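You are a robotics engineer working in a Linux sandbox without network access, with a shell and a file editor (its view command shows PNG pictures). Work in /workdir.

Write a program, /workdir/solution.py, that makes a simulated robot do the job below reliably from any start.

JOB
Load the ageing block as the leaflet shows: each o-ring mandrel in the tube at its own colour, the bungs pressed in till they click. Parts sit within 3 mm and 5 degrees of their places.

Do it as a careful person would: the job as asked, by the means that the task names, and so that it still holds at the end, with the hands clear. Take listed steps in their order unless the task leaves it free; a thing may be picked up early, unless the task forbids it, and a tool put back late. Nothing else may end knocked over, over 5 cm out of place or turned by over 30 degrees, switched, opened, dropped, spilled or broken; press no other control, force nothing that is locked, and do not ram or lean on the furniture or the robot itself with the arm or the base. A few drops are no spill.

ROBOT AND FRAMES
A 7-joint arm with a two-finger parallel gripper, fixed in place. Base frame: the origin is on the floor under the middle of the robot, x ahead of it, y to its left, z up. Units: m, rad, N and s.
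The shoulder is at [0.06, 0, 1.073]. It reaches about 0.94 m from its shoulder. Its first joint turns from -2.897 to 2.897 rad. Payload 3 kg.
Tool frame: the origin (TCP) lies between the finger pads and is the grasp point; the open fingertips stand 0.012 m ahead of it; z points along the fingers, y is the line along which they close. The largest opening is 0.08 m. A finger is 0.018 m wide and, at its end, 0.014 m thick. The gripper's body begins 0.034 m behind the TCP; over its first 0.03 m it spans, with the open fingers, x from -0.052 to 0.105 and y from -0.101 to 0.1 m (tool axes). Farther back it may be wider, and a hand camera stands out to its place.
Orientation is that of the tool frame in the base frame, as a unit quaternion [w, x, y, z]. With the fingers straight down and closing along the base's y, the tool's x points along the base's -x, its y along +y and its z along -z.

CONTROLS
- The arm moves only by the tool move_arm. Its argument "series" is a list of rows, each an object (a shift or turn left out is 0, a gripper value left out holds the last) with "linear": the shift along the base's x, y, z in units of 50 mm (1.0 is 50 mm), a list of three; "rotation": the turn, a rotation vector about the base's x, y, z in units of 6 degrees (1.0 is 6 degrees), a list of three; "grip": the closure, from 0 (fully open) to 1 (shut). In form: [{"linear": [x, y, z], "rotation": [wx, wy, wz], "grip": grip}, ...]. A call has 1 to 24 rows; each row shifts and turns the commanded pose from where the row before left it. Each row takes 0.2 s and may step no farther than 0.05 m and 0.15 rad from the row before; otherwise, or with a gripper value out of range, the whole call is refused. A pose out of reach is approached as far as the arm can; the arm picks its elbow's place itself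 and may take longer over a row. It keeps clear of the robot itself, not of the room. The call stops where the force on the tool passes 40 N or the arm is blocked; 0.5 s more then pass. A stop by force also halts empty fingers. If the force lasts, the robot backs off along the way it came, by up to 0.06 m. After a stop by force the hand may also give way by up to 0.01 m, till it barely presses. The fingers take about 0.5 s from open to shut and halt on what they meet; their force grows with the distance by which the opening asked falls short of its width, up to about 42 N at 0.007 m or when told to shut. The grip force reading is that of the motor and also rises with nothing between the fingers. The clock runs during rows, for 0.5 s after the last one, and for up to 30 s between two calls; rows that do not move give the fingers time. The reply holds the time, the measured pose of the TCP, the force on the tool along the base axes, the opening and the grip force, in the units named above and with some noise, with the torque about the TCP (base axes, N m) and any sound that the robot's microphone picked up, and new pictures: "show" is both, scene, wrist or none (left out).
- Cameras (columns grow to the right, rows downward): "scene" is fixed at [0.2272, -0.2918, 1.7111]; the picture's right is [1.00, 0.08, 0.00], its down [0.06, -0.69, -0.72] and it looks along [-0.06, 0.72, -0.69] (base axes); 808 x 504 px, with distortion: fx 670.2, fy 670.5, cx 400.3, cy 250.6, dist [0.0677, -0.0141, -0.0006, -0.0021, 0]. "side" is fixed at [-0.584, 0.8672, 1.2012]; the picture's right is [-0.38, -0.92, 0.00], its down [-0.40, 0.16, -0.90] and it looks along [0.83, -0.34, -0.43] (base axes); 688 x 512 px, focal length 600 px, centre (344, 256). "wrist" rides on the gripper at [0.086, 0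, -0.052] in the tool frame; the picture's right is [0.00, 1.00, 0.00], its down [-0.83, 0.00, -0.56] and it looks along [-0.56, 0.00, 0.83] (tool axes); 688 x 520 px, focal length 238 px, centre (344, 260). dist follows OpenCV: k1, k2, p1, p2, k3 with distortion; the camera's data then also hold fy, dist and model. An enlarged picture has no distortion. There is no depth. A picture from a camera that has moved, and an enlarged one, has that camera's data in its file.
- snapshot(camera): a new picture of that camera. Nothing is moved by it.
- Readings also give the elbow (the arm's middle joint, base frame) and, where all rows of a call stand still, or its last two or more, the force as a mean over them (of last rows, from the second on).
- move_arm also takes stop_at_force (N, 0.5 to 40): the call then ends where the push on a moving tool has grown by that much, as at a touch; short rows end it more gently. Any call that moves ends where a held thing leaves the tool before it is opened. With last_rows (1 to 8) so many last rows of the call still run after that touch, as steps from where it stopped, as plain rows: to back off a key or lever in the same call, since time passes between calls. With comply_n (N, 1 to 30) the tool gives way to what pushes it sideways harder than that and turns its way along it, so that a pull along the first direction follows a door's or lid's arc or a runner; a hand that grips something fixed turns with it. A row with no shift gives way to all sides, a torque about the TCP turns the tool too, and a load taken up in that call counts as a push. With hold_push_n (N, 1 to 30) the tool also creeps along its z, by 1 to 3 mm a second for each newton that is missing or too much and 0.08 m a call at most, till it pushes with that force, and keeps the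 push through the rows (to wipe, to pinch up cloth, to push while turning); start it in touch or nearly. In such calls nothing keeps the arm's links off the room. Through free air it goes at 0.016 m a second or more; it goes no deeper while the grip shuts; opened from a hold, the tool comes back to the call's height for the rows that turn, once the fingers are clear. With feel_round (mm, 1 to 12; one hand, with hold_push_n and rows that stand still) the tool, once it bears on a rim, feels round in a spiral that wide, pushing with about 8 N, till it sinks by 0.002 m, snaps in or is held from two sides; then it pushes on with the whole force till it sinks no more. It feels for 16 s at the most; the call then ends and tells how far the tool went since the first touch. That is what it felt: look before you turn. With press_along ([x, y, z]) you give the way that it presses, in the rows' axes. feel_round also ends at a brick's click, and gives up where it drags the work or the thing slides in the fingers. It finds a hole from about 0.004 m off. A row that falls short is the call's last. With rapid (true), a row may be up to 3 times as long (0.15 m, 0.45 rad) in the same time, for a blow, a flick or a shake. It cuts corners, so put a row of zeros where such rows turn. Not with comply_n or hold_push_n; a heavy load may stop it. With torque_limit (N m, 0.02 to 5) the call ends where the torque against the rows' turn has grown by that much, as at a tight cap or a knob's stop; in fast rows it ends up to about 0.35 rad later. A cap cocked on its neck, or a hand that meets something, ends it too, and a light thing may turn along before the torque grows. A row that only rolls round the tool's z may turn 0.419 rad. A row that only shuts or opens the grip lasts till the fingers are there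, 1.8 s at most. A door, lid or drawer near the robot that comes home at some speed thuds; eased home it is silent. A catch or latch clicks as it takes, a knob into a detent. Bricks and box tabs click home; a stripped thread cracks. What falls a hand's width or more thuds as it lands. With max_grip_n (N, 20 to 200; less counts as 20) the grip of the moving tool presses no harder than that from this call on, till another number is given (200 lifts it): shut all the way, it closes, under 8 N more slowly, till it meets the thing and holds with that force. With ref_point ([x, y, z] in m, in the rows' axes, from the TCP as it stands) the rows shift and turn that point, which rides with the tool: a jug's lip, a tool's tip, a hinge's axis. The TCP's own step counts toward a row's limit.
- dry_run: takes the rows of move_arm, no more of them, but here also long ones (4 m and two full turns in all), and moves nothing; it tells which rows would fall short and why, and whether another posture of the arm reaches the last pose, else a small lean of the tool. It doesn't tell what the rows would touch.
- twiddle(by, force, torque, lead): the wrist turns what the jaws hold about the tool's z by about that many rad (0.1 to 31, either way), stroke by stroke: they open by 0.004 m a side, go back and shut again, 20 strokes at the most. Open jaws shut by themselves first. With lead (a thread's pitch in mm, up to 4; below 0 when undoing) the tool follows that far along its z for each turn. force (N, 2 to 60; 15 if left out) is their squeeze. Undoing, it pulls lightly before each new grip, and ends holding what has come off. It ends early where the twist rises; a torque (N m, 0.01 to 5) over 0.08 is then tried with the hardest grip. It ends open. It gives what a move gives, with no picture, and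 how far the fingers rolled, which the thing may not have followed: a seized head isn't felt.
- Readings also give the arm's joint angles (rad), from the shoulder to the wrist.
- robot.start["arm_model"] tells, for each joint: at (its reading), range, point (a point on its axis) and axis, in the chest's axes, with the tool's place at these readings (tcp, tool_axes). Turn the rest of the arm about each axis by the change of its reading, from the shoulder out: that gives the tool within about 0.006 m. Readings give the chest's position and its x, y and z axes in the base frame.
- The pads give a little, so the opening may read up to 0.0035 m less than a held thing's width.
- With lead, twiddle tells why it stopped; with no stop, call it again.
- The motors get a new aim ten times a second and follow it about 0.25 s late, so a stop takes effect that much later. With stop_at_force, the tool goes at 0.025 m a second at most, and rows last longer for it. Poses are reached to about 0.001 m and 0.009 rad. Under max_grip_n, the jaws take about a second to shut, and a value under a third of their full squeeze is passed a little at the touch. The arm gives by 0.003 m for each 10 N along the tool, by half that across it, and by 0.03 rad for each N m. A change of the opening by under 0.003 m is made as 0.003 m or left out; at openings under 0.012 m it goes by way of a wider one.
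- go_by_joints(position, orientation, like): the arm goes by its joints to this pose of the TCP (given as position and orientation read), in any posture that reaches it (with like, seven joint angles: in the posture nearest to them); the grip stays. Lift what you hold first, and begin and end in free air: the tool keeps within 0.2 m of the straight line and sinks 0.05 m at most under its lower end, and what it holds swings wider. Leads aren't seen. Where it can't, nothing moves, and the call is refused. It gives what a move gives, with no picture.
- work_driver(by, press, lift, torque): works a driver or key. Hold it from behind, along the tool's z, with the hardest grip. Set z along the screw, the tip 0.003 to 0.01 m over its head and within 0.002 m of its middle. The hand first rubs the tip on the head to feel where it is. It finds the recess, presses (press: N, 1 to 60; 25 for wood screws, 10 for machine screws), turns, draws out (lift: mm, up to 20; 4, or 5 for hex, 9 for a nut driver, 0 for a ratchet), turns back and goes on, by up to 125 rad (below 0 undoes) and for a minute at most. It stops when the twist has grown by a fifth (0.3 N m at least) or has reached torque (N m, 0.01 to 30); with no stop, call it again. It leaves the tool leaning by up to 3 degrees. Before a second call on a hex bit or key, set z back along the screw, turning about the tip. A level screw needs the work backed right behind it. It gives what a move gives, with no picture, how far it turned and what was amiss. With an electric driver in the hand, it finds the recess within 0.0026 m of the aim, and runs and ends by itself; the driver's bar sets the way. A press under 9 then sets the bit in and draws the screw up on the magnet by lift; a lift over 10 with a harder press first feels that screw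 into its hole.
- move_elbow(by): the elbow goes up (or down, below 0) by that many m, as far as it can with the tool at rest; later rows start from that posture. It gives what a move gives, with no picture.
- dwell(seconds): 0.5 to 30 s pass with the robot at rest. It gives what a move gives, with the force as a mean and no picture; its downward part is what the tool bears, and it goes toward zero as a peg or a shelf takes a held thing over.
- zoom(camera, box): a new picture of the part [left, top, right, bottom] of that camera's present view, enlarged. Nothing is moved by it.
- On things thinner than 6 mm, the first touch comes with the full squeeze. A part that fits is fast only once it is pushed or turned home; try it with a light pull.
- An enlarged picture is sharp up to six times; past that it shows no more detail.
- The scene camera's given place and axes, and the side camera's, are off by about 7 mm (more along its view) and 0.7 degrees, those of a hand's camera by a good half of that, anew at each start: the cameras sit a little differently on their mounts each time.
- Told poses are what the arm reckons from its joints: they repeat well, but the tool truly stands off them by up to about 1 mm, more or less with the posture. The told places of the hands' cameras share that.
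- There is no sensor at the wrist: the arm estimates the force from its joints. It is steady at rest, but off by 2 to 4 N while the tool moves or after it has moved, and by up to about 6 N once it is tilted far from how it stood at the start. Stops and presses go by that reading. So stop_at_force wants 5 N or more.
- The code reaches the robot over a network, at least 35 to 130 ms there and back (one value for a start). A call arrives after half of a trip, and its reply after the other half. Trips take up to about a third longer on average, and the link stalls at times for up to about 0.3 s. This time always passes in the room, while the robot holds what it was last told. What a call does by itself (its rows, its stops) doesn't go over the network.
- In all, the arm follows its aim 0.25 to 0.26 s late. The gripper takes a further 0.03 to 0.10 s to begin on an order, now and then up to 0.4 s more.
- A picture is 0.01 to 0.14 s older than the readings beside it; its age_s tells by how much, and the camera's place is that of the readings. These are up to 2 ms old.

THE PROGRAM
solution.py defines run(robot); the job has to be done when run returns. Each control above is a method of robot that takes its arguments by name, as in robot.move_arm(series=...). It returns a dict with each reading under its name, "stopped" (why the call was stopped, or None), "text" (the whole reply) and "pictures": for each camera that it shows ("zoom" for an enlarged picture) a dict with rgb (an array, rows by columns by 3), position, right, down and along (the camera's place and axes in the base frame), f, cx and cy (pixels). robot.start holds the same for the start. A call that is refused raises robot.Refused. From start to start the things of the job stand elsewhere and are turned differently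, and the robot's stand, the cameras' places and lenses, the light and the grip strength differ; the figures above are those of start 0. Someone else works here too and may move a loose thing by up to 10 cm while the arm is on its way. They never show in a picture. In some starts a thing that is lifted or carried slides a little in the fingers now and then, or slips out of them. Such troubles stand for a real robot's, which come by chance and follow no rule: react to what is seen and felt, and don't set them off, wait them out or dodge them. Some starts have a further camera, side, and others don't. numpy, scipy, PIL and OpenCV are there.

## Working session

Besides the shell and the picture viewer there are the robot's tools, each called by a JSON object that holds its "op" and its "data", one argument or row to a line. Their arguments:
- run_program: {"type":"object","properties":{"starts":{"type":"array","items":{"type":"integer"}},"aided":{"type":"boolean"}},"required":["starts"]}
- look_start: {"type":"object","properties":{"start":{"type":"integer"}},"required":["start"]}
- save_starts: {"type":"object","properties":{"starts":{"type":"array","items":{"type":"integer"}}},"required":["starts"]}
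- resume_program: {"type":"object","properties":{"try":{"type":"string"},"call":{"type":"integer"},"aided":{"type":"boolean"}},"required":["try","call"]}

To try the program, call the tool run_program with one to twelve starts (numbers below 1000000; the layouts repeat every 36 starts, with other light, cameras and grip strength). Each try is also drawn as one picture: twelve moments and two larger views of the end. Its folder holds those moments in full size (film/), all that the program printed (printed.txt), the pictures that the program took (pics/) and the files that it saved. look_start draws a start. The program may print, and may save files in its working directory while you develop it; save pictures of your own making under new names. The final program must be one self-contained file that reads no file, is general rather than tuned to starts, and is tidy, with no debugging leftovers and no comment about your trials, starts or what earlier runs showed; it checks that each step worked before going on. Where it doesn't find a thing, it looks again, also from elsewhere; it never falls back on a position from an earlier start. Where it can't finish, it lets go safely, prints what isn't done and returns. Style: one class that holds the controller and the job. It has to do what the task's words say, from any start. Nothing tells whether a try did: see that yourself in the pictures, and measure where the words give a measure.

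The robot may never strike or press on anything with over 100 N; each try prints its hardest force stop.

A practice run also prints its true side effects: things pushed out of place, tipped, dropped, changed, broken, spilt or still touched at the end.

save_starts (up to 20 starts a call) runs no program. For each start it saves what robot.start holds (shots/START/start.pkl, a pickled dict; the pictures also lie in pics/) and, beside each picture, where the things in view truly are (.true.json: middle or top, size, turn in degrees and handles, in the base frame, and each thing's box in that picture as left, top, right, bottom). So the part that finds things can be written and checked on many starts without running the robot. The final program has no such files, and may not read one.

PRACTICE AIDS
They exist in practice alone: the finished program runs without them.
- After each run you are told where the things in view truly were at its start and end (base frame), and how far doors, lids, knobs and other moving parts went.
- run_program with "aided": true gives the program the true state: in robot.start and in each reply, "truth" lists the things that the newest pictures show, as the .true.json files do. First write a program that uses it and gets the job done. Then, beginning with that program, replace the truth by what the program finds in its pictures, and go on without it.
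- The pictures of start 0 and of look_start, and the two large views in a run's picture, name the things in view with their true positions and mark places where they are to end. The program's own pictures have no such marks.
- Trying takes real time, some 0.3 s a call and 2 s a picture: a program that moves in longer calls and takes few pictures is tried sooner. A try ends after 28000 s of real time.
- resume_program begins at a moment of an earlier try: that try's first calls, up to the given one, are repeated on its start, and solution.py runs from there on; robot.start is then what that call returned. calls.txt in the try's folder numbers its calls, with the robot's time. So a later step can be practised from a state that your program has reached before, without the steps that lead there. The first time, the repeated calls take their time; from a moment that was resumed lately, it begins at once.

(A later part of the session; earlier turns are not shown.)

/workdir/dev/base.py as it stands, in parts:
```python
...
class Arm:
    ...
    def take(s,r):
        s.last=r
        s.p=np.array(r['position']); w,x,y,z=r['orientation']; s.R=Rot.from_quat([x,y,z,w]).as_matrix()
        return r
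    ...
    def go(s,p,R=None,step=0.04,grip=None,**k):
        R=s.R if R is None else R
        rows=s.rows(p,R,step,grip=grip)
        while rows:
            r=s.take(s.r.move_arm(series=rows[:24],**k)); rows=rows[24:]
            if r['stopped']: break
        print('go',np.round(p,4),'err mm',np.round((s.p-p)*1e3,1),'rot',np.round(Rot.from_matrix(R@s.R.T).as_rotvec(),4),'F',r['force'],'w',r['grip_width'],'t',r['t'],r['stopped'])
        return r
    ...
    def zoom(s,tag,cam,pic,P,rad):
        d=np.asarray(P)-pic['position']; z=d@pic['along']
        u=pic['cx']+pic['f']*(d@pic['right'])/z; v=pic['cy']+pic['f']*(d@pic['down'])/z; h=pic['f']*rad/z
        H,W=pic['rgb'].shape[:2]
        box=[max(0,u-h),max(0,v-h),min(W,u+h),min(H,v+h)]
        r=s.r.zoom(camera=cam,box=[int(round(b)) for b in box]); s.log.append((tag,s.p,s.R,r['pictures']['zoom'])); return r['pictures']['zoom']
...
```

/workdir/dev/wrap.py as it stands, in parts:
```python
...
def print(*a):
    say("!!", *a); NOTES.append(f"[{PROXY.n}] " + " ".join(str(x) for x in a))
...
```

```bash
cd /workdir && cat dev/base.py | sed "s/^        print('go'.*/        pass/" > solution.py && cat >> solution.py <<'EOF'
def run(robot):
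    a=Arm(robot)
    def tr(r): return [((np.array(t['centre'])*1e3).round().astype(int).tolist(),t['yaw']) for t in r.get('truth',[]) if 'mandrel' not in t['name'] and np.hypot(*(np.array(t['centre'][:2])-a.p[:2]))<.01]
    p0=a.p.copy(); R0=a.R.copy()
    for yaw in (0,-5,30,35,40,45,50,55,60,65,70):
        R=Rot.from_rotvec([0,0,np.radians(yaw)]).as_matrix()@R0; p=p0+np.array([.0003,.0005,0])
        a.go(p,R); a.go(p,R)
        r=a.take(robot.move_arm(series=[{'linear':[0,0,-.03]}]*16,stop_at_force=8))
        z=robot.zoom(camera='wrist',box=[244,240,444,420])
        print(yaw,(a.p*1e3).round(1),r['force'],r['grip_width'],r.get('heard'),tr(z),end=' ')
        a.go([a.p[0],a.p[1],p0[2]],step=.005)
        z=robot.zoom(camera='wrist',box=[244,240,444,420]); T=tr(z); print('up',T[0])
        if T[0][0][2]>790: break
EOF
```

```text
(no output)
```

{"op": "resume_program", "data": {
  "try": "009_start0",
  "call": 252,
  "aided": true
}}

```text
start 0: the program ran to its end; ended at 502 s after 66 calls; force stops 0; side effects: ab bung1 is still touched; picture: runs/014_start0/film.png
truly, at the start (base frame, m): ageing block middle [0.205, 0.624, 0.757], turned -33.0 degrees; ageing tube middle [-0.149, 0.755, 0.772], turned 0.0 degrees; ageing tube middle [0.018, 0.573, 0.772], turned -115.0 degrees; ageing tube middle [0.026, 0.82, 0.776], turned 64.0 degrees; ageing tube middle [0.084, 0.793, 0.776], turned 64.0 degrees; o-ring mandrel middle [0.413, 0.41, 0.762], turned 16.0 degrees; o-ring mandrel middle [0.257, 0.331, 0.762], turned 50.0 degrees; o-ring mandrel middle [0.385, 0.358, 0.762], turned -17.0 degrees; o-ring mandrel middle [0.336, 0.336, 0.762], turned 86.0 degrees; vent pipe middle [0.274, 0.464, 0.766], turned 49.0 degrees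; vent pipe middle [0.309, 0.434, 0.766], turned 49.0 degrees; vent pipe middle [0.304, 0.499, 0.766], turned 49.0 degrees; vent pipe middle [0.339, 0.469, 0.766], turned 49.0 degrees; bored bung middle [0.087, 0.56, 0.742], turned 27.0 degrees; bored bung middle [0.141, 0.424, 0.742], turned 150.0 degrees; bored bung middle [0.062, 0.617, 0.742], turned -122.0 degrees
truly, at the end (base frame, m): ageing block middle [0.205, 0.624, 0.757], turned -33.0 degrees; ageing tube middle [0.187, 0.648, 0.787], turned -9.0 degrees; ageing tube middle [0.138, 0.679, 0.787], turned -123.0 degrees; ageing tube middle [0.281, 0.584, 0.787], turned 76.0 degrees; ageing tube middle [0.234, 0.616, 0.787], turned 25.0 degrees; o-ring mandrel middle [0.139, 0.679, 0.781], turned 109.0 degrees; o-ring mandrel middle [0.187, 0.649, 0.781], turned 51.0 degrees; o-ring mandrel middle [0.234, 0.617, 0.781], turned -4.0 degrees; o-ring mandrel middle [0.351, 0.308, 0.741], turned 6.0 degrees; vent pipe middle [0.274, 0.464, 0.766], turned 49.0 degrees; vent pipe middle [0.309, 0.434, 0.766], turned 49.0 degrees; vent pipe middle [0.304, 0.499, 0.766], turned 49.0 degrees; vent pipe middle [0.339, 0.469, 0.766], turned 49.0 degrees; bored bung middle [0.087, 0.56, 0.742], turned 27.0 degrees; bored bung middle [0.138, 0.679, 0.848], turned -123.0 degrees; bored bung middle [0.062, 0.617, 0.742], turned -122.0 degrees
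0 [139.4 679.4 840.1] [0.0, 0.2, 1.7] 0.0301 None [([139, 680, 788], -134.0), ([139, 680, 830], 167.0)] up ([139, 679, 787], -133.0)
-5 [139.2 679.8 840.1] [-0.1, -0.6, 1.5] 0.0301 None [([139, 680, 788], -133.0), ([139, 681, 830], 162.0)] up ([139, 679, 787], -133.0)
30 [138.5 679.3 840. ] [-0.5, -1.8, 1.3] 0.0301 None [([138, 679, 788], -133.0), ([138, 680, 830], -162.0)] up ([138, 679, 787], -134.0)
35 [139.3 678.7 842.5] [-0.2, -0.8, 1.9] 0.0301 None [([138, 679, 788], -134.0), ([139, 680, 832], -157.0)] up ([138, 679, 787], -134.0)
40 [138.  678.7 850.5] [-1.0, -0.1, 0.5] 0.0301 None [([138, 679, 788], -152.0), ([137, 679, 841], -152.0)] up ([139, 678, 787], -152.0)
45 [138.3 679.  839.8] [0.5, -0.4, 2.0] 0.0301 None [([138, 679, 788], -106.0), ([138, 680, 830], -148.0)] up ([139, 679, 787], -107.0)
50 [138.3 679.6 839.9] [-0.1, 0.7, 1.3] 0.0301 None [([138, 679, 788], -107.0), ([138, 680, 830], -142.0)] up ([138, 679, 787], -107.0)
55 [138. 679. 840.] [-1.3, -0.5, 0.9] 0.0301 None [([138, 679, 788], -107.0), ([137, 680, 830], -138.0)] up ([138, 679, 787], -106.0)
60 [138.6 679.2 842.2] [-0.1, -0.2, 2.6] 0.0301 None [([138, 679, 787], -106.0), ([138, 680, 833], -132.0)] up ([138, 679, 787], -106.0)
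65 [138.7 679.4 842.4] [-1.5, -0.4, 1.9] 0.0301 None [([138, 679, 787], -106.0), ([138, 680, 833], -128.0)] up ([138, 679, 787], -106.0)
70 [139.1 678.8 850.9] [0.2, 0.8, 1.4] 0.0301 None [([138, 679, 787], -123.0), ([138, 679, 841], -123.0)] up ([138, 679, 787], -123.0)
```

```bash
cd /workdir && cat mk.sh && wc -l src/*.py dev/*.py && ls runs
```

```text
#!/bin/bash
cd /workdir
if [ "$1" = final ]; then cat src/*.py > solution.py; else cat $(ls src/*.py | grep -v 90_run) dev/wrap.py > solution.py; fi
python3 -m pyflakes solution.py 2>/dev/null; python3 -c "import ast;ast.parse(open('solution.py').read())"; wc -l solution.py
   76 src/10_head.py
   36 src/15_parts.py
   51 src/20_geom.py
   93 src/30_view.py
   50 src/35_hand.py
  207 src/40_edges.py
  141 src/45_partfit.py
  165 src/50_spot.py
   92 src/55_plan.py
  428 src/60_ctrl.py
    4 src/90_run.py
   62 dev/ba.py
   38 dev/base.py
   27 dev/lib.py
   11 dev/mont.py
   67 dev/prof.py
   16 dev/t1.py
   27 dev/t10.py
   18 dev/t11.py
   19 dev/t12.py
   24 dev/t13.py
   15 dev/t14.py
   15 dev/t2.py
   19 dev/t3.py
    6 dev/t4.py
   33 dev/t5.py
    9 dev/t6.py
   14 dev/t7.py
   23 dev/t8.py
    5 dev/t9.py
   81 dev/wrap.py
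 1872 total
002_start1
003_start0
004_start0
005_start0
006_start0
007_start0
008_start11
008_start12
008_start13
008_start2
008_start3
008_start37
008_start4
008_start5
008_start6
008_start7
009_start0
010_start0
011_start0
012_start0
013_start0
014_start0
```

```bash
cd /workdir && cat src/10_head.py src/15_parts.py src/20_geom.py src/30_view.py src/35_hand.py
```

```text
"""Loads the tube ageing block: tubes, mandrels by colour, bungs, vent pipes.

Everything is located with the hand camera, which is first calibrated on the block.
Parts are found by their colours and measured by fitting their outlines to edges.
Grasps and paths are chosen against a model of the hand and of what stands on the bench.
A pose is a 4 x 4 matrix; a part's frame has its origin in the foot and z along its axis.
"""
import functools
import itertools
from types import SimpleNamespace as Record

import cv2
import numpy as np
from scipy.optimize import least_squares
from scipy.spatial.transform import Rotation

MM = 0.001
DEG = np.pi / 180
UP = np.array([0.0, 0.0, 1.0])

# The robot.
SHOULDER = np.array([0.06, 0.0, 1.073])
CAMERA_MOUNT = np.array([0.086, 0.0, -0.052])
FULL_OPENING = 80 * MM
FINGERTIP = 12 * MM
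WRIST_BEHIND, WRIST_ASIDE, WRIST_REACH = 0.207, 0.088, 0.705
WRIST_RANGE = (-100 * DEG, 190 * DEG)
ROW_SHIFT, ROW_TURN = 35 * MM, 0.12
GRASP_GAP, RELEASE_GAP = 16 * MM, 8 * MM

# The bench's height only guides the first look; the views from above clear the leaflet by this height.
USUAL_BENCH_HEIGHT = 0.73
OVERHEAD = 0.31

# The block; its frame lies in the middle of its top, with x along the stations.
STATIONS = ("red", "black", "blue", "green")
BLOCK_SIZE = np.array([240, 75, 55]) * MM
STATION_X = (np.arange(4) - 1.5) * 57.2 * MM
HOLE_Y, HOLE_RADIUS, HOLE_DEPTH = 9 * MM, 16.8 * MM, 40 * MM
PATCH_Y, PATCH_SIZE = -23.5 * MM, np.array([38, 19]) * MM

# The leaflet's face: width, length up the slope, lean from the vertical.
LEAFLET_WIDTH, LEAFLET_LENGTH, LEAFLET_LEAN = 0.425, 0.303, 30 * DEG

# Which way each material's logarithmic RGB differs from a neutral grey.
TINTS = {
    "red": (0.8, -0.35, -0.45),
    "green": (-0.45, 0.8, -0.35),
    "blue": (-0.7, 0.0, 0.7),
    "black": (-0.4, -0.4, -0.4),
    "rubber": (0.6, 0.2, -0.8),
    "glass": (-0.8, 0.55, 0.25),
    "band": (0.5, 0.0, -0.5),
    "plain": (0.0, 0.0, 0.0),
}



# Colours as they differ from the bench's: brightness, red over green, yellow over blue; and their spread.
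SHADE_AXES = np.array([[1 / 3, 1 / 3, 1 / 3], [1, -1, 0], [0.5, 0.5, -1]], np.float32)
SHADES = {
    "bench": ((-0.05, 0.0, 0.0), (0.2, 0.035, 0.045)),
    "card": ((-0.2, 0.075, 0.135), (0.5, 0.04, 0.055)),
    "slate": ((-0.6, 0.02, 0.04), (0.3, 0.04, 0.045)),
    "glass": ((-0.55, -0.16, 0.02), (0.4, 0.07, 0.08)),
    "rubber": ((-0.25, 0.18, 0.44), (0.35, 0.08, 0.14)),
    "red": ((-0.8, 0.65, 0.52), (0.7, 0.25, 0.22)),
    "green": ((-0.9, -0.35, 0.2), (0.6, 0.17, 0.11)),
    "blue": ((-0.8, -0.22, -0.43), (0.6, 0.14, 0.2)),
    "black": ((-1.6, 0.05, 0.06), (0.55, 0.1, 0.1)),
}

# The square holders of tubes and pipes.
HOLDER_WIDTHS, HOLDER_HEIGHT = {"rack": 110 * MM, "stand": 70 * MM}, 22 * MM
RACK_PITCH, PIPE_PITCH = 62 * MM, 46 * MM
CELL = 3 * MM
def o_ring(height):
    """Profile corners of one ring on a mandrel, and of the stem above it."""
    corners = [(9 + 2.4 * np.sin(angle), height - 2.4 * np.cos(angle), "own") for angle in np.arange(-1, 8) * 30 * DEG]
    return [(6.8, height - 1, "own"), *corners, (6.8, height + 1, "plain")]


# The parts are turned shapes, listed in the leaflet's order. A profile runs from the foot to the top:
# radius and height in mm, and the material from there on ("own" is a mandrel's colour).
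# hold, width: how far from the foot the fingers take it, and how wide it is there.
# entry, seat: over the block's top, the rim that the foot passes and where the foot ends up.
# body, core: heights at which its shade shows, and within what radius. sure: the least edge support.
KINDS = {
    "tube": Record(
        profile=[(0, 0, "glass"), (14, 0, "glass"), (15, 1.5, "glass"), (15, 73, "band"), (15, 79, "glass"),
                 (15, 85, "glass"), (0, 85, "glass")],
        length=85 * MM, radius=15 * MM, hold=76 * MM, width=30 * MM, entry=0.0, seat=-40 * MM,
        shade="glass", body=np.array([12, 30, 48, 66]) * MM, core=12 * MM, sure=0.28),
    "mandrel": Record(
        profile=[(0, 0, "plain"), (11, 0, "plain"), (12, 1, "plain"), (12, 4.5, "plain"), (6.8, 4.5, "plain"),
                 *o_ring(14.5), *o_ring(26.5), *o_ring(38.5), (6.8, 48, "own"), (6.95, 48.2, "own"),
                 (6.95, 63, "own"), (6.05, 64, "own"), (0, 64, "own")],
        length=64 * MM, radius=12 * MM, hold=62 * MM, width=14 * MM, entry=45 * MM, seat=-36 * MM,
        shade=None, body=np.array([27, 39, 52, 62]) * MM, core=6 * MM, sure=0.45),
    "bung": Record(
        profile=[(0, 0, "rubber"), (11, 0, "rubber"), (12.7, 6, "rubber"), (12.7, 12.5, "rubber"),
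                 (16.5, 12.5, "rubber"), (16.5, 23, "rubber"), (15.6, 24, "rubber"), (5.65, 24, "rubber"),
                 (4.4, 20, "rubber"), (4.4, 5, "rubber"), (0, 5, "rubber")],
        length=24 * MM, radius=16.5 * MM, hold=22 * MM, width=33 * MM, entry=45 * MM, seat=33 * MM,
        shade="rubber", body=np.array([22]) * MM, core=15 * MM, sure=0.55),
    "pipe": Record(
        profile=[(0, 0, "plain"), (3.2, 0, "plain"), (4, 1.2, "plain"), (4, 17, "plain"), (7, 17, "plain"),
                 (7, 28, "plain"), (4, 28, "plain"), (4, 62, "plain"), (2.9, 62, "black"), (2.9, 50, "black"),
                 (0, 50, "black")],
        length=62 * MM, radius=7 * MM, hold=52 * MM, width=8 * MM, entry=57 * MM, seat=40 * MM,
        shade="slate", body=np.array([23, 40, 55]) * MM, core=4 * MM, sure=0.5),
}
def make_pose(position, turn=(0.0, 0.0, 0.0)):
    """The pose with this position and rotation (a matrix or a rotation vector)."""
    pose = np.eye(4)
    pose[:3, :3] = turn if np.ndim(turn) == 2 else Rotation.from_rotvec(turn).as_matrix()
    pose[:3, 3] = position
    return pose


def raised(pose, height):
    return make_pose(UP * height) @ pose


def apply(pose, points):
    return np.asarray(points) @ pose[:3, :3].T + pose[:3, 3]


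def unit(vectors):
    vectors = np.asarray(vectors, float)
    return vectors / (np.linalg.norm(vectors, axis=-1, keepdims=True) + 1e-12)


def wrap(angle):
    return (angle + np.pi) % (2 * np.pi) - np.pi


def heading(angle):
    return np.stack([np.cos(angle), np.sin(angle), np.zeros_like(angle)], axis=-1)


def bearing(point):
    """The direction in which a point lies from the shoulder."""
    return np.arctan2(point[1] - SHOULDER[1], point[0] - SHOULDER[0])


def tool_axes(yaw, lean=0.0):
    """Fingers down and the camera towards yaw; a lean tips the fingers away from the camera."""
    x = heading(yaw)
    upright = np.column_stack([x, np.cross(-UP, x), -UP])
    return upright @ Rotation.from_rotvec([0, -lean, 0]).as_matrix()


def lattice(*axes):
    """All combinations of the given values, one to a row."""
    return np.stack(np.meshgrid(*axes, indexing="ij"), axis=-1).reshape(-1, len(axes))


def span(reach, step):
    count = int(round(reach / step))
    return np.arange(-count, count + 1) * step


def make_view(picture):
    """A picture with its camera; `log` holds the logarithm of its colours."""
    return Record(
        log=np.log(picture["rgb"].astype(np.float32) + 12),
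        eye=np.array(picture["position"], float),
        axes=np.array([picture["right"], picture["down"], picture["along"]], float),
        focal=picture["f"],
        centre=np.array([picture["cx"], picture["cy"]]) - 0.5,
        radial=np.array(picture.get("dist", (0.0, 0.0)))[:2],
        tool=None,
        load=None,
        slopes={},
    )


def project(view, points):
    """Pixel coordinates; far outside the picture for points behind the camera."""
    local = (points - view.eye) @ view.axes.T
    flat = local[..., :2] / np.maximum(local[..., 2:], 1e-3)
    if view.radial.any():
        r2 = np.minimum((flat**2).sum(-1, keepdims=True), 1.0)
        flat = flat * (1 + view.radial[0] * r2 + view.radial[1] * r2**2)
    return np.where(local[..., 2:] > 1e-3, flat * view.focal + view.centre, -1e4)


def pixel_size(view, point):
    return max((point - view.eye) @ view.axes[2], 0.02) / view.focal


def in_picture(view, pixels, margin=1):
    height, width = view.log.shape[:2]
    return ((pixels > margin) & (pixels < (width - 1 - margin, height - 1 - margin))).all(-1)


def sample(image, pixels):
    """The image's values at pixels of any shape; zero outside it."""
    flat = np.clip(pixels.reshape(-1, 2), -1e4, 1e4).astype(np.float32)
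    padded = np.resize(flat, (len(flat) // 1024 + 1, 1024, 2))
    values = cv2.remap(image, padded, None, cv2.INTER_LINEAR)
    return values.reshape(-1, *image.shape[2:])[: len(flat)].reshape(*pixels.shape[:-1], *image.shape[2:])


def ramp(value, low, high):
    return np.clip((value - low) / (high - low), 0, 1)


def peaks(score, floor, distance):
    """Indices of a map's local maxima over the floor, best first."""
    size = 2 * distance + 1
    tops = cv2.dilate(score.astype(np.float32), np.ones((size, size), np.uint8))
    found = np.argwhere((score.astype(np.float32) >= tops) & (score > floor))
    kept = []
    for index in found[np.argsort(-score[tuple(found.T)])]:
        if all(np.abs(index - other).max() > distance for other in kept):
            kept.append(index)
    return kept


def block_likeness(view, poses):
    """How well the four patches stand out, each in its colour, from a pale top at each pose."""
    inside = lattice([-11 * MM, 0, 11 * MM], [-3 * MM, 3 * MM], [0.0])
    beside = lattice([-27.5 * MM, 27.5 * MM], [-3 * MM, 3 * MM], [0.0])
    patches = lattice(STATION_X, [PATCH_Y], [0.0])[:, None] + np.vstack([inside, beside])
    points = np.einsum("nij,ksj->nksi", poses[:, :3, :3], patches) + poses[:, None, None, :3, 3]
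    pixels = project(view, points)
    colours = sample(view.log, pixels)
    step = colours[:, :, : len(inside)] - colours[:, :, len(inside):].mean(2, keepdims=True)
    tinted = (step * np.array([TINTS[name] for name in STATIONS])[:, None]).sum(-1)
    likeness = ramp(tinted, 0.05, 0.45) * ramp(-step.mean(-1), 0.1, 0.4)
    return (likeness.mean(2) * in_picture(view, pixels).all(2)).prod(1) ** 0.25


def spot_block(view, height):
    """The likeliest pose of the block's top in one picture, and its likeness."""
    xs = ys = span(1.0, 5 * MM)
    cells = lattice(xs, ys, [height])
    blueness = sample(view.log, project(view, cells)) @ TINTS["blue"]
    blueness = cv2.blur(blueness.reshape(len(xs), len(ys)).astype(np.float32), (3, 3))
    blueness -= cv2.blur(blueness, (15, 15))
    spots = [np.array([xs[i], ys[j], height]) for i, j in peaks(blueness, 0.1, 3)[:40]]
    blue_patch = make_pose([-STATION_X[STATIONS.index("blue")], -PATCH_Y, 0])
    turns = np.array([make_pose([0, 0, 0], UP * yaw) @ blue_patch for yaw in np.arange(0, 360, 2) * DEG])
    best = (0.0, None)
    for spot in spots:
        poses = np.concatenate([make_pose(spot + shift) @ turns for shift in lattice(*[span(4 * MM, 4 * MM)] * 2, [0])])
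        likeness = block_likeness(view, poses)
        if likeness.max() > best[0]:
            best = (likeness.max(), poses[likeness >= 0.98 * likeness.max()].mean(0))
    if best[1] is None:
        return best
    return best[0], make_pose(best[1][:3, 3], UP * np.arctan2(best[1][1, 0], best[1][0, 0]))


def hand_boxes(opening):
    """The hand as boxes in the tool frame: their low and high corners. The fingers come last."""
    gap = opening / 2 / MM
    boxes = np.array([
        [(-22, -102, -75), (22, 102, -34)],
        [(-33, -102, -122), (33, 102, -75)],
        [(-53, -18, -88), (-22, 18, -41)],
        [(65, -22, -88), (117, 22, -40)],
        [(22, -8, -102), (75, 8, -68)],
        [(-80, -85, -260), (80, 85, -104)],
        [(-11, gap, -34), (11, gap + 27, -14)],
        [(-11, -gap - 27, -34), (11, -gap, -14)],
        [(-10, gap, -14), (10, gap + 19, -5)],
        [(-10, -gap - 19, -14), (10, -gap, -5)],
        [(-9, gap, -5), (9, gap + 14, 12)],
        [(-9, -gap - 14, -5), (9, -gap, 12)],
    ]) * MM
    return boxes[:, 0], boxes[:, 1]


def hand_view(picture, tool, opening, mount):
    """A view of the hand camera, placed by the tool's pose and the calibrated mount."""
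    view = make_view(picture)
    view.tool, view.opening, view.told_axes = tool, opening, view.axes
    aim_view(view, mount)
    return view


def aim_view(view, mount):
    view.eye = apply(view.tool, CAMERA_MOUNT + mount[:3])
    view.axes = Rotation.from_rotvec(mount[3:]).as_matrix() @ view.told_axes


def behind_boxes(eye, points, low, high):
    """Which points have one of the boxes between them and the eye."""
    rays = (points - eye)[..., None, :]
    rays = np.where(np.abs(rays) < 1e-9, 1e-9, rays)
    first, second = (low - eye) / rays, (high - eye) / rays
    enter, leave = np.minimum(first, second).max(-1), np.maximum(first, second).min(-1)
    return ((enter < leave) & (enter > 0) & (enter < 1)).any(-1)


def hidden_by_hand(view, points):
    if view.tool is None:
        return np.zeros(points.shape[:-1], bool)
    low, high = (corners[[0, 6, 7, 8, 9, 10, 11]] for corners in hand_boxes(view.opening + 3 * MM))
    to_tool = np.linalg.inv(view.tool)
    return behind_boxes(apply(to_tool, view.eye), apply(to_tool, points), low - 1 * MM, high + 1 * MM)
```

```bash
cd /workdir && cat src/40_edges.py src/45_partfit.py
```

```text
def make_edges(points, along, outward, tint, weight):
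    """Edge samples: place, direction, the side to which the tint fades (no tint: any contrast)."""
    count = len(points)
    return Record(points=np.asarray(points, float), along=np.broadcast_to(along, (count, 3)),
                  outward=np.broadcast_to(outward, (count, 3)), tint=np.broadcast_to(tint, (count, 3)),
                  weight=np.broadcast_to(weight, (count,)))


def join_edges(groups):
    return Record(**{key: np.concatenate([vars(group)[key] for group in groups]) for key in vars(groups[0])})


def some_edges(edges, keep):
    return Record(**{key: value[keep] for key, value in vars(edges).items()})


def unhidden(view, edges, pose, floor=0.0):
    """The edges that are in the picture, not behind the hand or its load and not under the height `floor`."""
    points = apply(pose, edges.points)
    shows = (points[:, 2] > floor) & in_picture(view, project(view, points), 4) & ~hidden_by_hand(view, points)
    if view.load and view.load[0] != "tube":
        to_part = np.linalg.inv(view.load[1])
        shows &= ~behind_boxes(apply(to_part, view.eye), apply(to_part, points), *part_bounds(view.load[0]))
    return some_edges(edges, shows)


def block_edges(holes=range(4)):
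    """The borders of the patches and of the given holes."""
    dark = unit(TINTS["black"])
    steps = np.linspace(-0.42, 0.42, 9)[:, None]
    radial = heading(np.arange(24) * 15 * DEG)
    groups = []
    for index, x in enumerate(STATION_X):
        for outward in heading(np.arange(4) * 90 * DEG):
            along = np.cross(UP, outward)
            points = (outward / 2 + steps * along) * [*PATCH_SIZE, 0] + [x, PATCH_Y, 0]
            groups.append(make_edges(points, along, outward, dark, 1.0))
        if index in holes:
            groups.append(make_edges(radial * HOLE_RADIUS + [x, HOLE_Y, 0], np.cross(UP, radial), radial, dark, 0.5))
    return join_edges(groups)


def edge_normals(view, edges, pose):
    """Where the edges lie in the picture, and their outward normals there."""
    pixels = project(view, apply(pose, edges.points))
    along = unit(project(view, apply(pose, edges.points + 1e-4 * edges.along)) - pixels)
    normals = along[:, ::-1] * [1, -1]
    outward = project(view, apply(pose, edges.points + 1e-4 * edges.outward)) - pixels
    return pixels, normals * np.where((outward * normals).sum(-1, keepdims=True) < 0, -1, 1)


def contrast(view, blur, pixels, normals, tint):
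    """The colour step across and along the expected edges, at a blur given in pixels."""
    blur = round(max(blur, 0.8) * 4) / 4
    if blur not in view.slopes:
        smooth = cv2.GaussianBlur(view.log, (0, 0), blur)
        gain = np.hypot(blur, 1.0) * 2.5 / 8
        view.slopes[blur] = [cv2.Sobel(smooth, -1, *order, scale=gain) for order in ((1, 0), (0, 1))]
    right, down = (sample(slope, pixels) for slope in view.slopes[blur])
    nx, ny = normals[..., :1].astype(np.float32), normals[..., 1:].astype(np.float32)
    tinted = tint.any(-1)
    steps = []
    for step in (-right * nx - down * ny, right * ny - down * nx):
        steps.append(np.where(tinted, np.einsum("...c,...c", step, tint.astype(np.float32)),
                              0.4 * np.sqrt(np.einsum("...c,...c", step, step))))
    return np.maximum(steps[0], 0), steps[1]


def edge_support(view, edges, poses, blur):
    """For each of some nearby poses, the share of the edges that the picture bears out."""
    middle = poses[len(poses) // 2]
    _, normals = edge_normals(view, edges, middle)
    blur = blur / pixel_size(view, apply(middle, edges.points.mean(0)))
    shares = []
    for chunk in np.array_split(poses, len(poses) // 500 + 1):
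        pixels = project(view, edges.points @ chunk[:, :3, :3].transpose(0, 2, 1) + chunk[:, None, :3, 3])
        across, along = contrast(view, blur, pixels, normals, edges.tint)
        shares.append(across**2 / (across**2 + 4 * along**2 + 0.04**2) @ edges.weight)
    return np.concatenate(shares) / edges.weight.sum()


def find_edges(view, edges, pose, reach):
    """The nearest strong edge within reach of each sample: pixels, normals and trust."""
    pixels, normals = edge_normals(view, edges, pose)
    size = pixel_size(view, apply(pose, edges.points.mean(0)))
    reach = max(reach / size, 1.5)
    steps = np.arange(-np.ceil(reach) - 1, np.ceil(reach) + 2)
    line = pixels[:, None] + steps[:, None] * normals[:, None]
    across, along = contrast(view, 0.2 * MM / size, line, normals[:, None], edges.tint[:, None])
    before, here, after = across[:, :-2], across[:, 1:-1], across[:, 2:]
    trust = (here >= before) * (here > after) * here**2 / (here**2 + 4 * along[:, 1:-1] ** 2 + 0.05**2)
    best = (np.sqrt(here) * trust * np.exp(-((steps[1:-1] / reach) ** 2))).argmax(1)
    before, here, after, trust = (values[np.arange(len(best)), best] for values in (before, here, after, trust))
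    offset = steps[1:-1][best] + np.clip(0.5 * (after - before) / (2 * here - before - after + 1e-9), -0.5, 0.5)
    trust = trust * edges.weight * in_picture(view, pixels, reach + 2)
    return pixels + offset[:, None] * normals, normals, trust


def shifted(pose, pivot, twists):
    """The pose moved by each twist: a shift, and a turn about the pivot."""
    moves = np.tile(np.eye(4), (len(twists), 1, 1))
    moves[:, :3, :3] = Rotation.from_rotvec(twists[:, 3:]).as_matrix()
    moves[:, :3, 3] = twists[:, :3] + pivot - moves[:, :3, :3] @ pivot
    return moves @ pose


def snap_to_edges(view, edges, pose, pivot, freedoms, reach):
    """Refines a pose; each row of `freedoms` is a twist of about the size that may be needed."""
    start, amounts = pose, np.zeros(len(freedoms))
    size = pixel_size(view, pivot)
    for reach in np.geomspace(reach, 0.4 * MM, 4):
        found, normals, trust = find_edges(view, edges, pose, reach)
        scale = max(0.3 * reach, 0.4 * size)
        for _ in range(3):
            trials = shifted(start, pivot, (amounts + np.eye(len(amounts) + 1, len(amounts), -1) * 1e-3) @ freedoms)
            gaps = np.array([((project(view, apply(trial, edges.points)) - found) * normals).sum(1) for trial in trials])
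            gaps *= size
            slopes = (gaps[1:] - gaps[0]) * 1e3
            weighted = slopes * trust / (1 + (gaps[0] / scale) ** 2) ** 2 / (0.7 * MM) ** 2
            amounts = amounts - np.linalg.solve(weighted @ slopes.T + np.eye(len(amounts)), weighted @ gaps[0] + amounts)
        pose = shifted(start, pivot, amounts[None] @ freedoms)[0]
    return pose


def shift_along(direction, amount):
    return np.r_[np.asarray(direction) * amount, 0.0, 0.0, 0.0]


def turn_about(axis, amount):
    return np.r_[0.0, 0.0, 0.0, np.asarray(axis) * amount]


def fit_pose(view, edges_at, pose, sweep, freedoms, step=1 * MM):
    """Searches the twists in `sweep` round a pose and refines the best: (pose, edge support)."""
    edges = edges_at(pose)
    if len(edges.points) < 20:
        return pose, 0.0
    pivot = apply(pose, edges.points.mean(0))
    poses = shifted(pose, pivot, sweep)
    sparse = some_edges(edges, slice(None, None, len(edges.points) // 200 + 1))
    support = edge_support(view, sparse, poses, 0.5 * step)
    ends = edges.points[[edges.points[:, 2].argmin(), edges.points[:, 2].argmax()]]
    places = (ends @ poses[:, :3, :3].transpose(0, 2, 1) + poses[:, None, :3, 3])
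    pixels = project(view, places)
    best = (pose, 0.0)
    for _ in range(3):
        index = support.argmax()
        if support[index] <= 0:
            break
        edges = edges_at(poses[index])
        if len(edges.points) >= 20:
            pivot = apply(poses[index], edges.points.mean(0))
            fitted = snap_to_edges(view, edges, poses[index], pivot, freedoms, 1.2 * step)
            best = max(best, (fitted, edge_support(view, edges, fitted[None], 0.25 * MM)[0]), key=lambda pair: pair[1])
        support[np.abs(pixels - pixels[index]).max((1, 2)) * pixel_size(view, pivot) < 1.5 * step] = 0
    return best


LEVEL_FREEDOMS = np.array([shift_along([1, 0, 0], 3 * MM), shift_along([0, 1, 0], 3 * MM)])


def level_sweep(reach, step=1 * MM):
    return lattice(span(reach, step), span(reach, step), *[[0.0]] * 4)


def fit_block(view, pose, reach, holes=range(4), loose=False):
    """The block's pose from a picture; `loose` also frees its height, for an uncalibrated camera."""
    edges = unhidden(view, block_edges(holes), pose)
    step = max(reach / 8, 1 * MM)
    sweep = lattice(span(reach, step), span(reach, step), [0], [0], [0], span(reach * 4, step * 8))
    freedoms = [*LEVEL_FREEDOMS, turn_about(UP, 2 * DEG)] + [shift_along(UP, 5 * MM)] * loose
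    return fit_pose(view, lambda _: edges, pose, sweep, np.array(freedoms), step * (1 + loose))


def calibrate(views, poses):
    """The camera's mount correction and the block's pose, from views of the block and its pose in each."""
    edges = block_edges()
    first = make_pose(np.median([pose[:3, 3] for pose in poses], axis=0), poses[0][:3, :3])
    prior = np.array([4 * MM] * 3 + [0.7 * DEG] * 3 + [20 * MM] * 3 + [3 * DEG])

    def unpack(values):
        values = values * prior
        return values[:6], make_pose(values[6:9] + first[:3, 3], UP * values[9]) @ make_pose([0, 0, 0], first[:3, :3])

    def gaps(values):
        mount, block = unpack(values)
        result = []
        for view, (found, normals, trust) in zip(views, sightings):
            aim_view(view, mount)
            gap = ((project(view, apply(block, edges.points)) - found) * normals).sum(1)
            result.append(gap * np.sqrt(trust) * pixel_size(view, block[:3, 3]) / (0.5 * MM))
        return np.concatenate(result + [values])

    values = np.zeros(len(prior))
    for reach in (1.5 * MM, 1 * MM, 0.6 * MM):
        sightings = []
        for view, pose in zip(views, poses):
            found, normals, trust = find_edges(view, edges, pose, reach)
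            sightings.append((found, normals, trust * ~hidden_by_hand(view, apply(pose, edges.points))))
        values = least_squares(gaps, values, loss="soft_l1", f_scale=0.5).x
        mount, block = unpack(values)
        poses = [block] * len(views)
        for view in views:
            aim_view(view, mount)
    return mount, block


def make_part(kind, pose, colour=None):
    """`station` is set once the part is in the block."""
    return Record(kind=kind, colour=colour, pose=pose, station=None)


def axis_point(part, height):
    return apply(part.pose, [0, 0, height])


def middle_of(part):
    return axis_point(part, KINDS[part.kind].length / 2)


def tilt_of(pose):
    return np.arccos(np.clip(pose[2, 2], -1, 1))


@functools.cache
def section(kind):
    """A part's cross-section as a mask, by height and radius in steps of 0.1 mm, slightly shrunk."""
    corners = np.array([corner[:2] for corner in KINDS[kind].profile]) * 10 + [0, 10]
    mask = cv2.fillPoly(np.zeros((900, 200), np.uint8), [np.round(corners).astype(np.int32)], 1)
    return cv2.erode(mask, np.ones((5, 5), np.uint8)).astype(bool)


def meets_part(kind, points, rays):
    """Which rays, from points in the part's frame, run into the part."""
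    ways = points[:, None] + unit(rays)[:, None] * np.geomspace(0.6 * MM, 50 * MM, 40)[:, None]
    rows = np.clip(ways[..., 2] * 1e4 + 10.5, 0, 899).astype(int)
    columns = np.clip(np.hypot(ways[..., 0], ways[..., 1]) * 1e4 + 0.5, 0, 199).astype(int)
    return section(kind)[rows, columns].any(1)


def part_edges(part, eye):
    """The edges of a part that show from an eye given in the part's frame."""
    profile = KINDS[part.kind].profile
    corners = np.array([corner[:2] for corner in profile]) * MM
    tints = [np.array(TINTS[part.colour if corner[2] == "own" else corner[2]]) for corner in profile]
    runs = unit(np.diff(corners, axis=0))
    distance, towards = np.hypot(*eye[:2]) + 1e-9, np.arctan2(eye[1], eye[0])
    grazing = corners[:-1, 0] * runs[:, 1] + (eye[2] - corners[:-1, 1]) * runs[:, 0]
    outlines, creases = [], []

    def swept(section_points, radial):
        return radial * section_points[..., :1] + UP * section_points[..., 1:]

    for index, run in enumerate(runs):
        length = np.linalg.norm(corners[index + 1] - corners[index])
        if abs(grazing[index]) < abs(run[1]) * distance and length > 2 * MM and run[1] > 0:
            shares = np.linspace(0.08, 0.92, int(length / (1.5 * MM)) + 1)[:, None]
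            for side in (-1, 1):
                radial = heading(towards + side * np.arccos(grazing[index] / (run[1] * distance)))
                points = swept(corners[index] + shares * length * run, radial)
                outlines.append(make_edges(points, swept(run, radial), radial, unit(tints[index]), 1.0))
        if index == 0:
            continue
        angles = np.linspace(-np.pi, np.pi, max(int(corners[index, 0] / (0.22 * MM)), 28), endpoint=False)
        radial = heading(towards + angles)
        points, along = swept(corners[index], radial), np.cross(UP, radial)
        before, after = (runs[i, 1] * distance * np.cos(angles) > grazing[i] for i in (index - 1, index))
        bend = runs[index - 1, 0] * run[1] - runs[index - 1, 1] * run[0]
        rim = make_edges(points, along, swept(run, radial), unit(tints[index - 1] - tints[index]), 1.0)
        if rim.tint.any() or bend > 0.6:
            creases.append(some_edges(rim, before & after))
        if rim.tint.any() and part.kind == "tube":
            creases.append(some_edges(make_edges(points, along, UP, np.zeros(3), 0.5), ~before & ~after))
        if bend > 0:
            for facing, outward, tint in ((before & ~after, runs[index - 1], tints[index - 1]),
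                                          (after & ~before, -run, tints[index])):
                outlines.append(some_edges(make_edges(points, along, swept(outward, radial), unit(tint), 1.0), facing))
    outline = join_edges(outlines)
    outline.tint[meets_part(part.kind, outline.points, outline.points - eye)] = 0
    edges = join_edges([outline] + creases)
    if part.kind == "tube":
        return edges
    return some_edges(edges, ~meets_part(part.kind, edges.points, eye - edges.points))


def visible_edges(view, part, pose, floor=0.0, squash=1.0):
    """A part's edges in a view, leaving out those under the height `floor` or behind the hand.

    `squash` is the share of its width that the fingers leave it.
    """
    across = pose[:3, :3].T @ view.tool[:3, 1]
    shape = np.eye(3) - (1 - squash) * np.outer(across, across)
    edges = part_edges(part, np.linalg.solve(shape, apply(np.linalg.inv(pose), view.eye)))
    edges.points, edges.along = edges.points @ shape, edges.along @ shape
    return unhidden(view, edges, pose, floor)


def fit_standing(view, part, reach, floor=0.0, rise=0.3 * MM, lean=0.2 * DEG):
    """An upright part's pose near where it is believed to be; `rise` and `lean` are the doubts about it."""
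    freedoms = np.array([*LEVEL_FREEDOMS, shift_along(UP, rise), turn_about([1, 0, 0], lean), turn_about([0, 1, 0], lean)])
    step = max(0.8 * MM, pixel_size(view, middle_of(part)) * 1.5)
    return fit_pose(view, lambda pose: visible_edges(view, part, pose, floor), part.pose, level_sweep(reach, step),
                    freedoms, step)


def fit_held(view, part, grip, slide):
    """The pose of a part in the fingers, near the pose `grip` in the tool frame.

    The pads leave it free to slide in their plane, here by up to `slide`, and to swing in it.
    """
    x, y, z = view.tool[:3, :3].T
    squash = min(1.0, (view.opening + 1 * MM) / KINDS["bung"].width) if part.kind == "bung" else 1.0
    twists = np.array([shift_along(x, 1.0), shift_along(z, 1.0), turn_about(y, 1.0)])
    swing = span(slide * 2 * DEG / MM, 2 * MM / KINDS[part.kind].length)
    sweep = lattice(span(slide, 1 * MM), span(slide, 1 * MM), swing) @ twists
    freedoms = np.array([*twists * [[2 * MM], [2 * MM], [3 * DEG]], shift_along(y, 0.5 * MM), turn_about(x, 0.3 * DEG)])
    return fit_pose(view, lambda pose: visible_edges(view, part, pose, squash=squash), view.tool @ grip, sweep, freedoms)




def fit_seated(view, part, block, rise=0.3 * MM):
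    """The pose of a part in the block, from what shows of it over the thing that it sits in."""
    floor = block[2, 3] + (0.0 if part.kind == "mandrel" else KINDS[part.kind].entry)
    return fit_standing(view, part, 2.5 * MM, floor, rise, 0.5 * DEG)


def between_pads(grip):
    """A part's pose in the tool frame once the pads have squared and centred it."""
    axis = unit(grip[:3, 2] * [1, 0, 1])
    return make_pose(grip[:3, 3] * [1, 0, 1], np.column_stack([np.cross([0, 1, 0], axis), [0, 1, 0], axis]))


def follow_grip(view, part, grip):
    """The held part's pose in the tool frame, which was `grip` but may have slid since."""
    pose, support = fit_held(view, part, grip, 2 * MM)
    if support < 0.55:
        pose, support = max((pose, support), fit_held(view, part, grip, 12 * MM), key=lambda fit: fit[1])
    return np.linalg.inv(view.tool) @ pose


def yaw_of(pose):
    return np.arctan2(pose[1, 0], pose[0, 0])


def plumb(tool, grip, foot):
    """The tool's pose, turned no more than needed, that has the held part upright with its foot at a point."""
    return make_pose(foot, UP * yaw_of(tool @ grip)) @ np.linalg.inv(grip)
```

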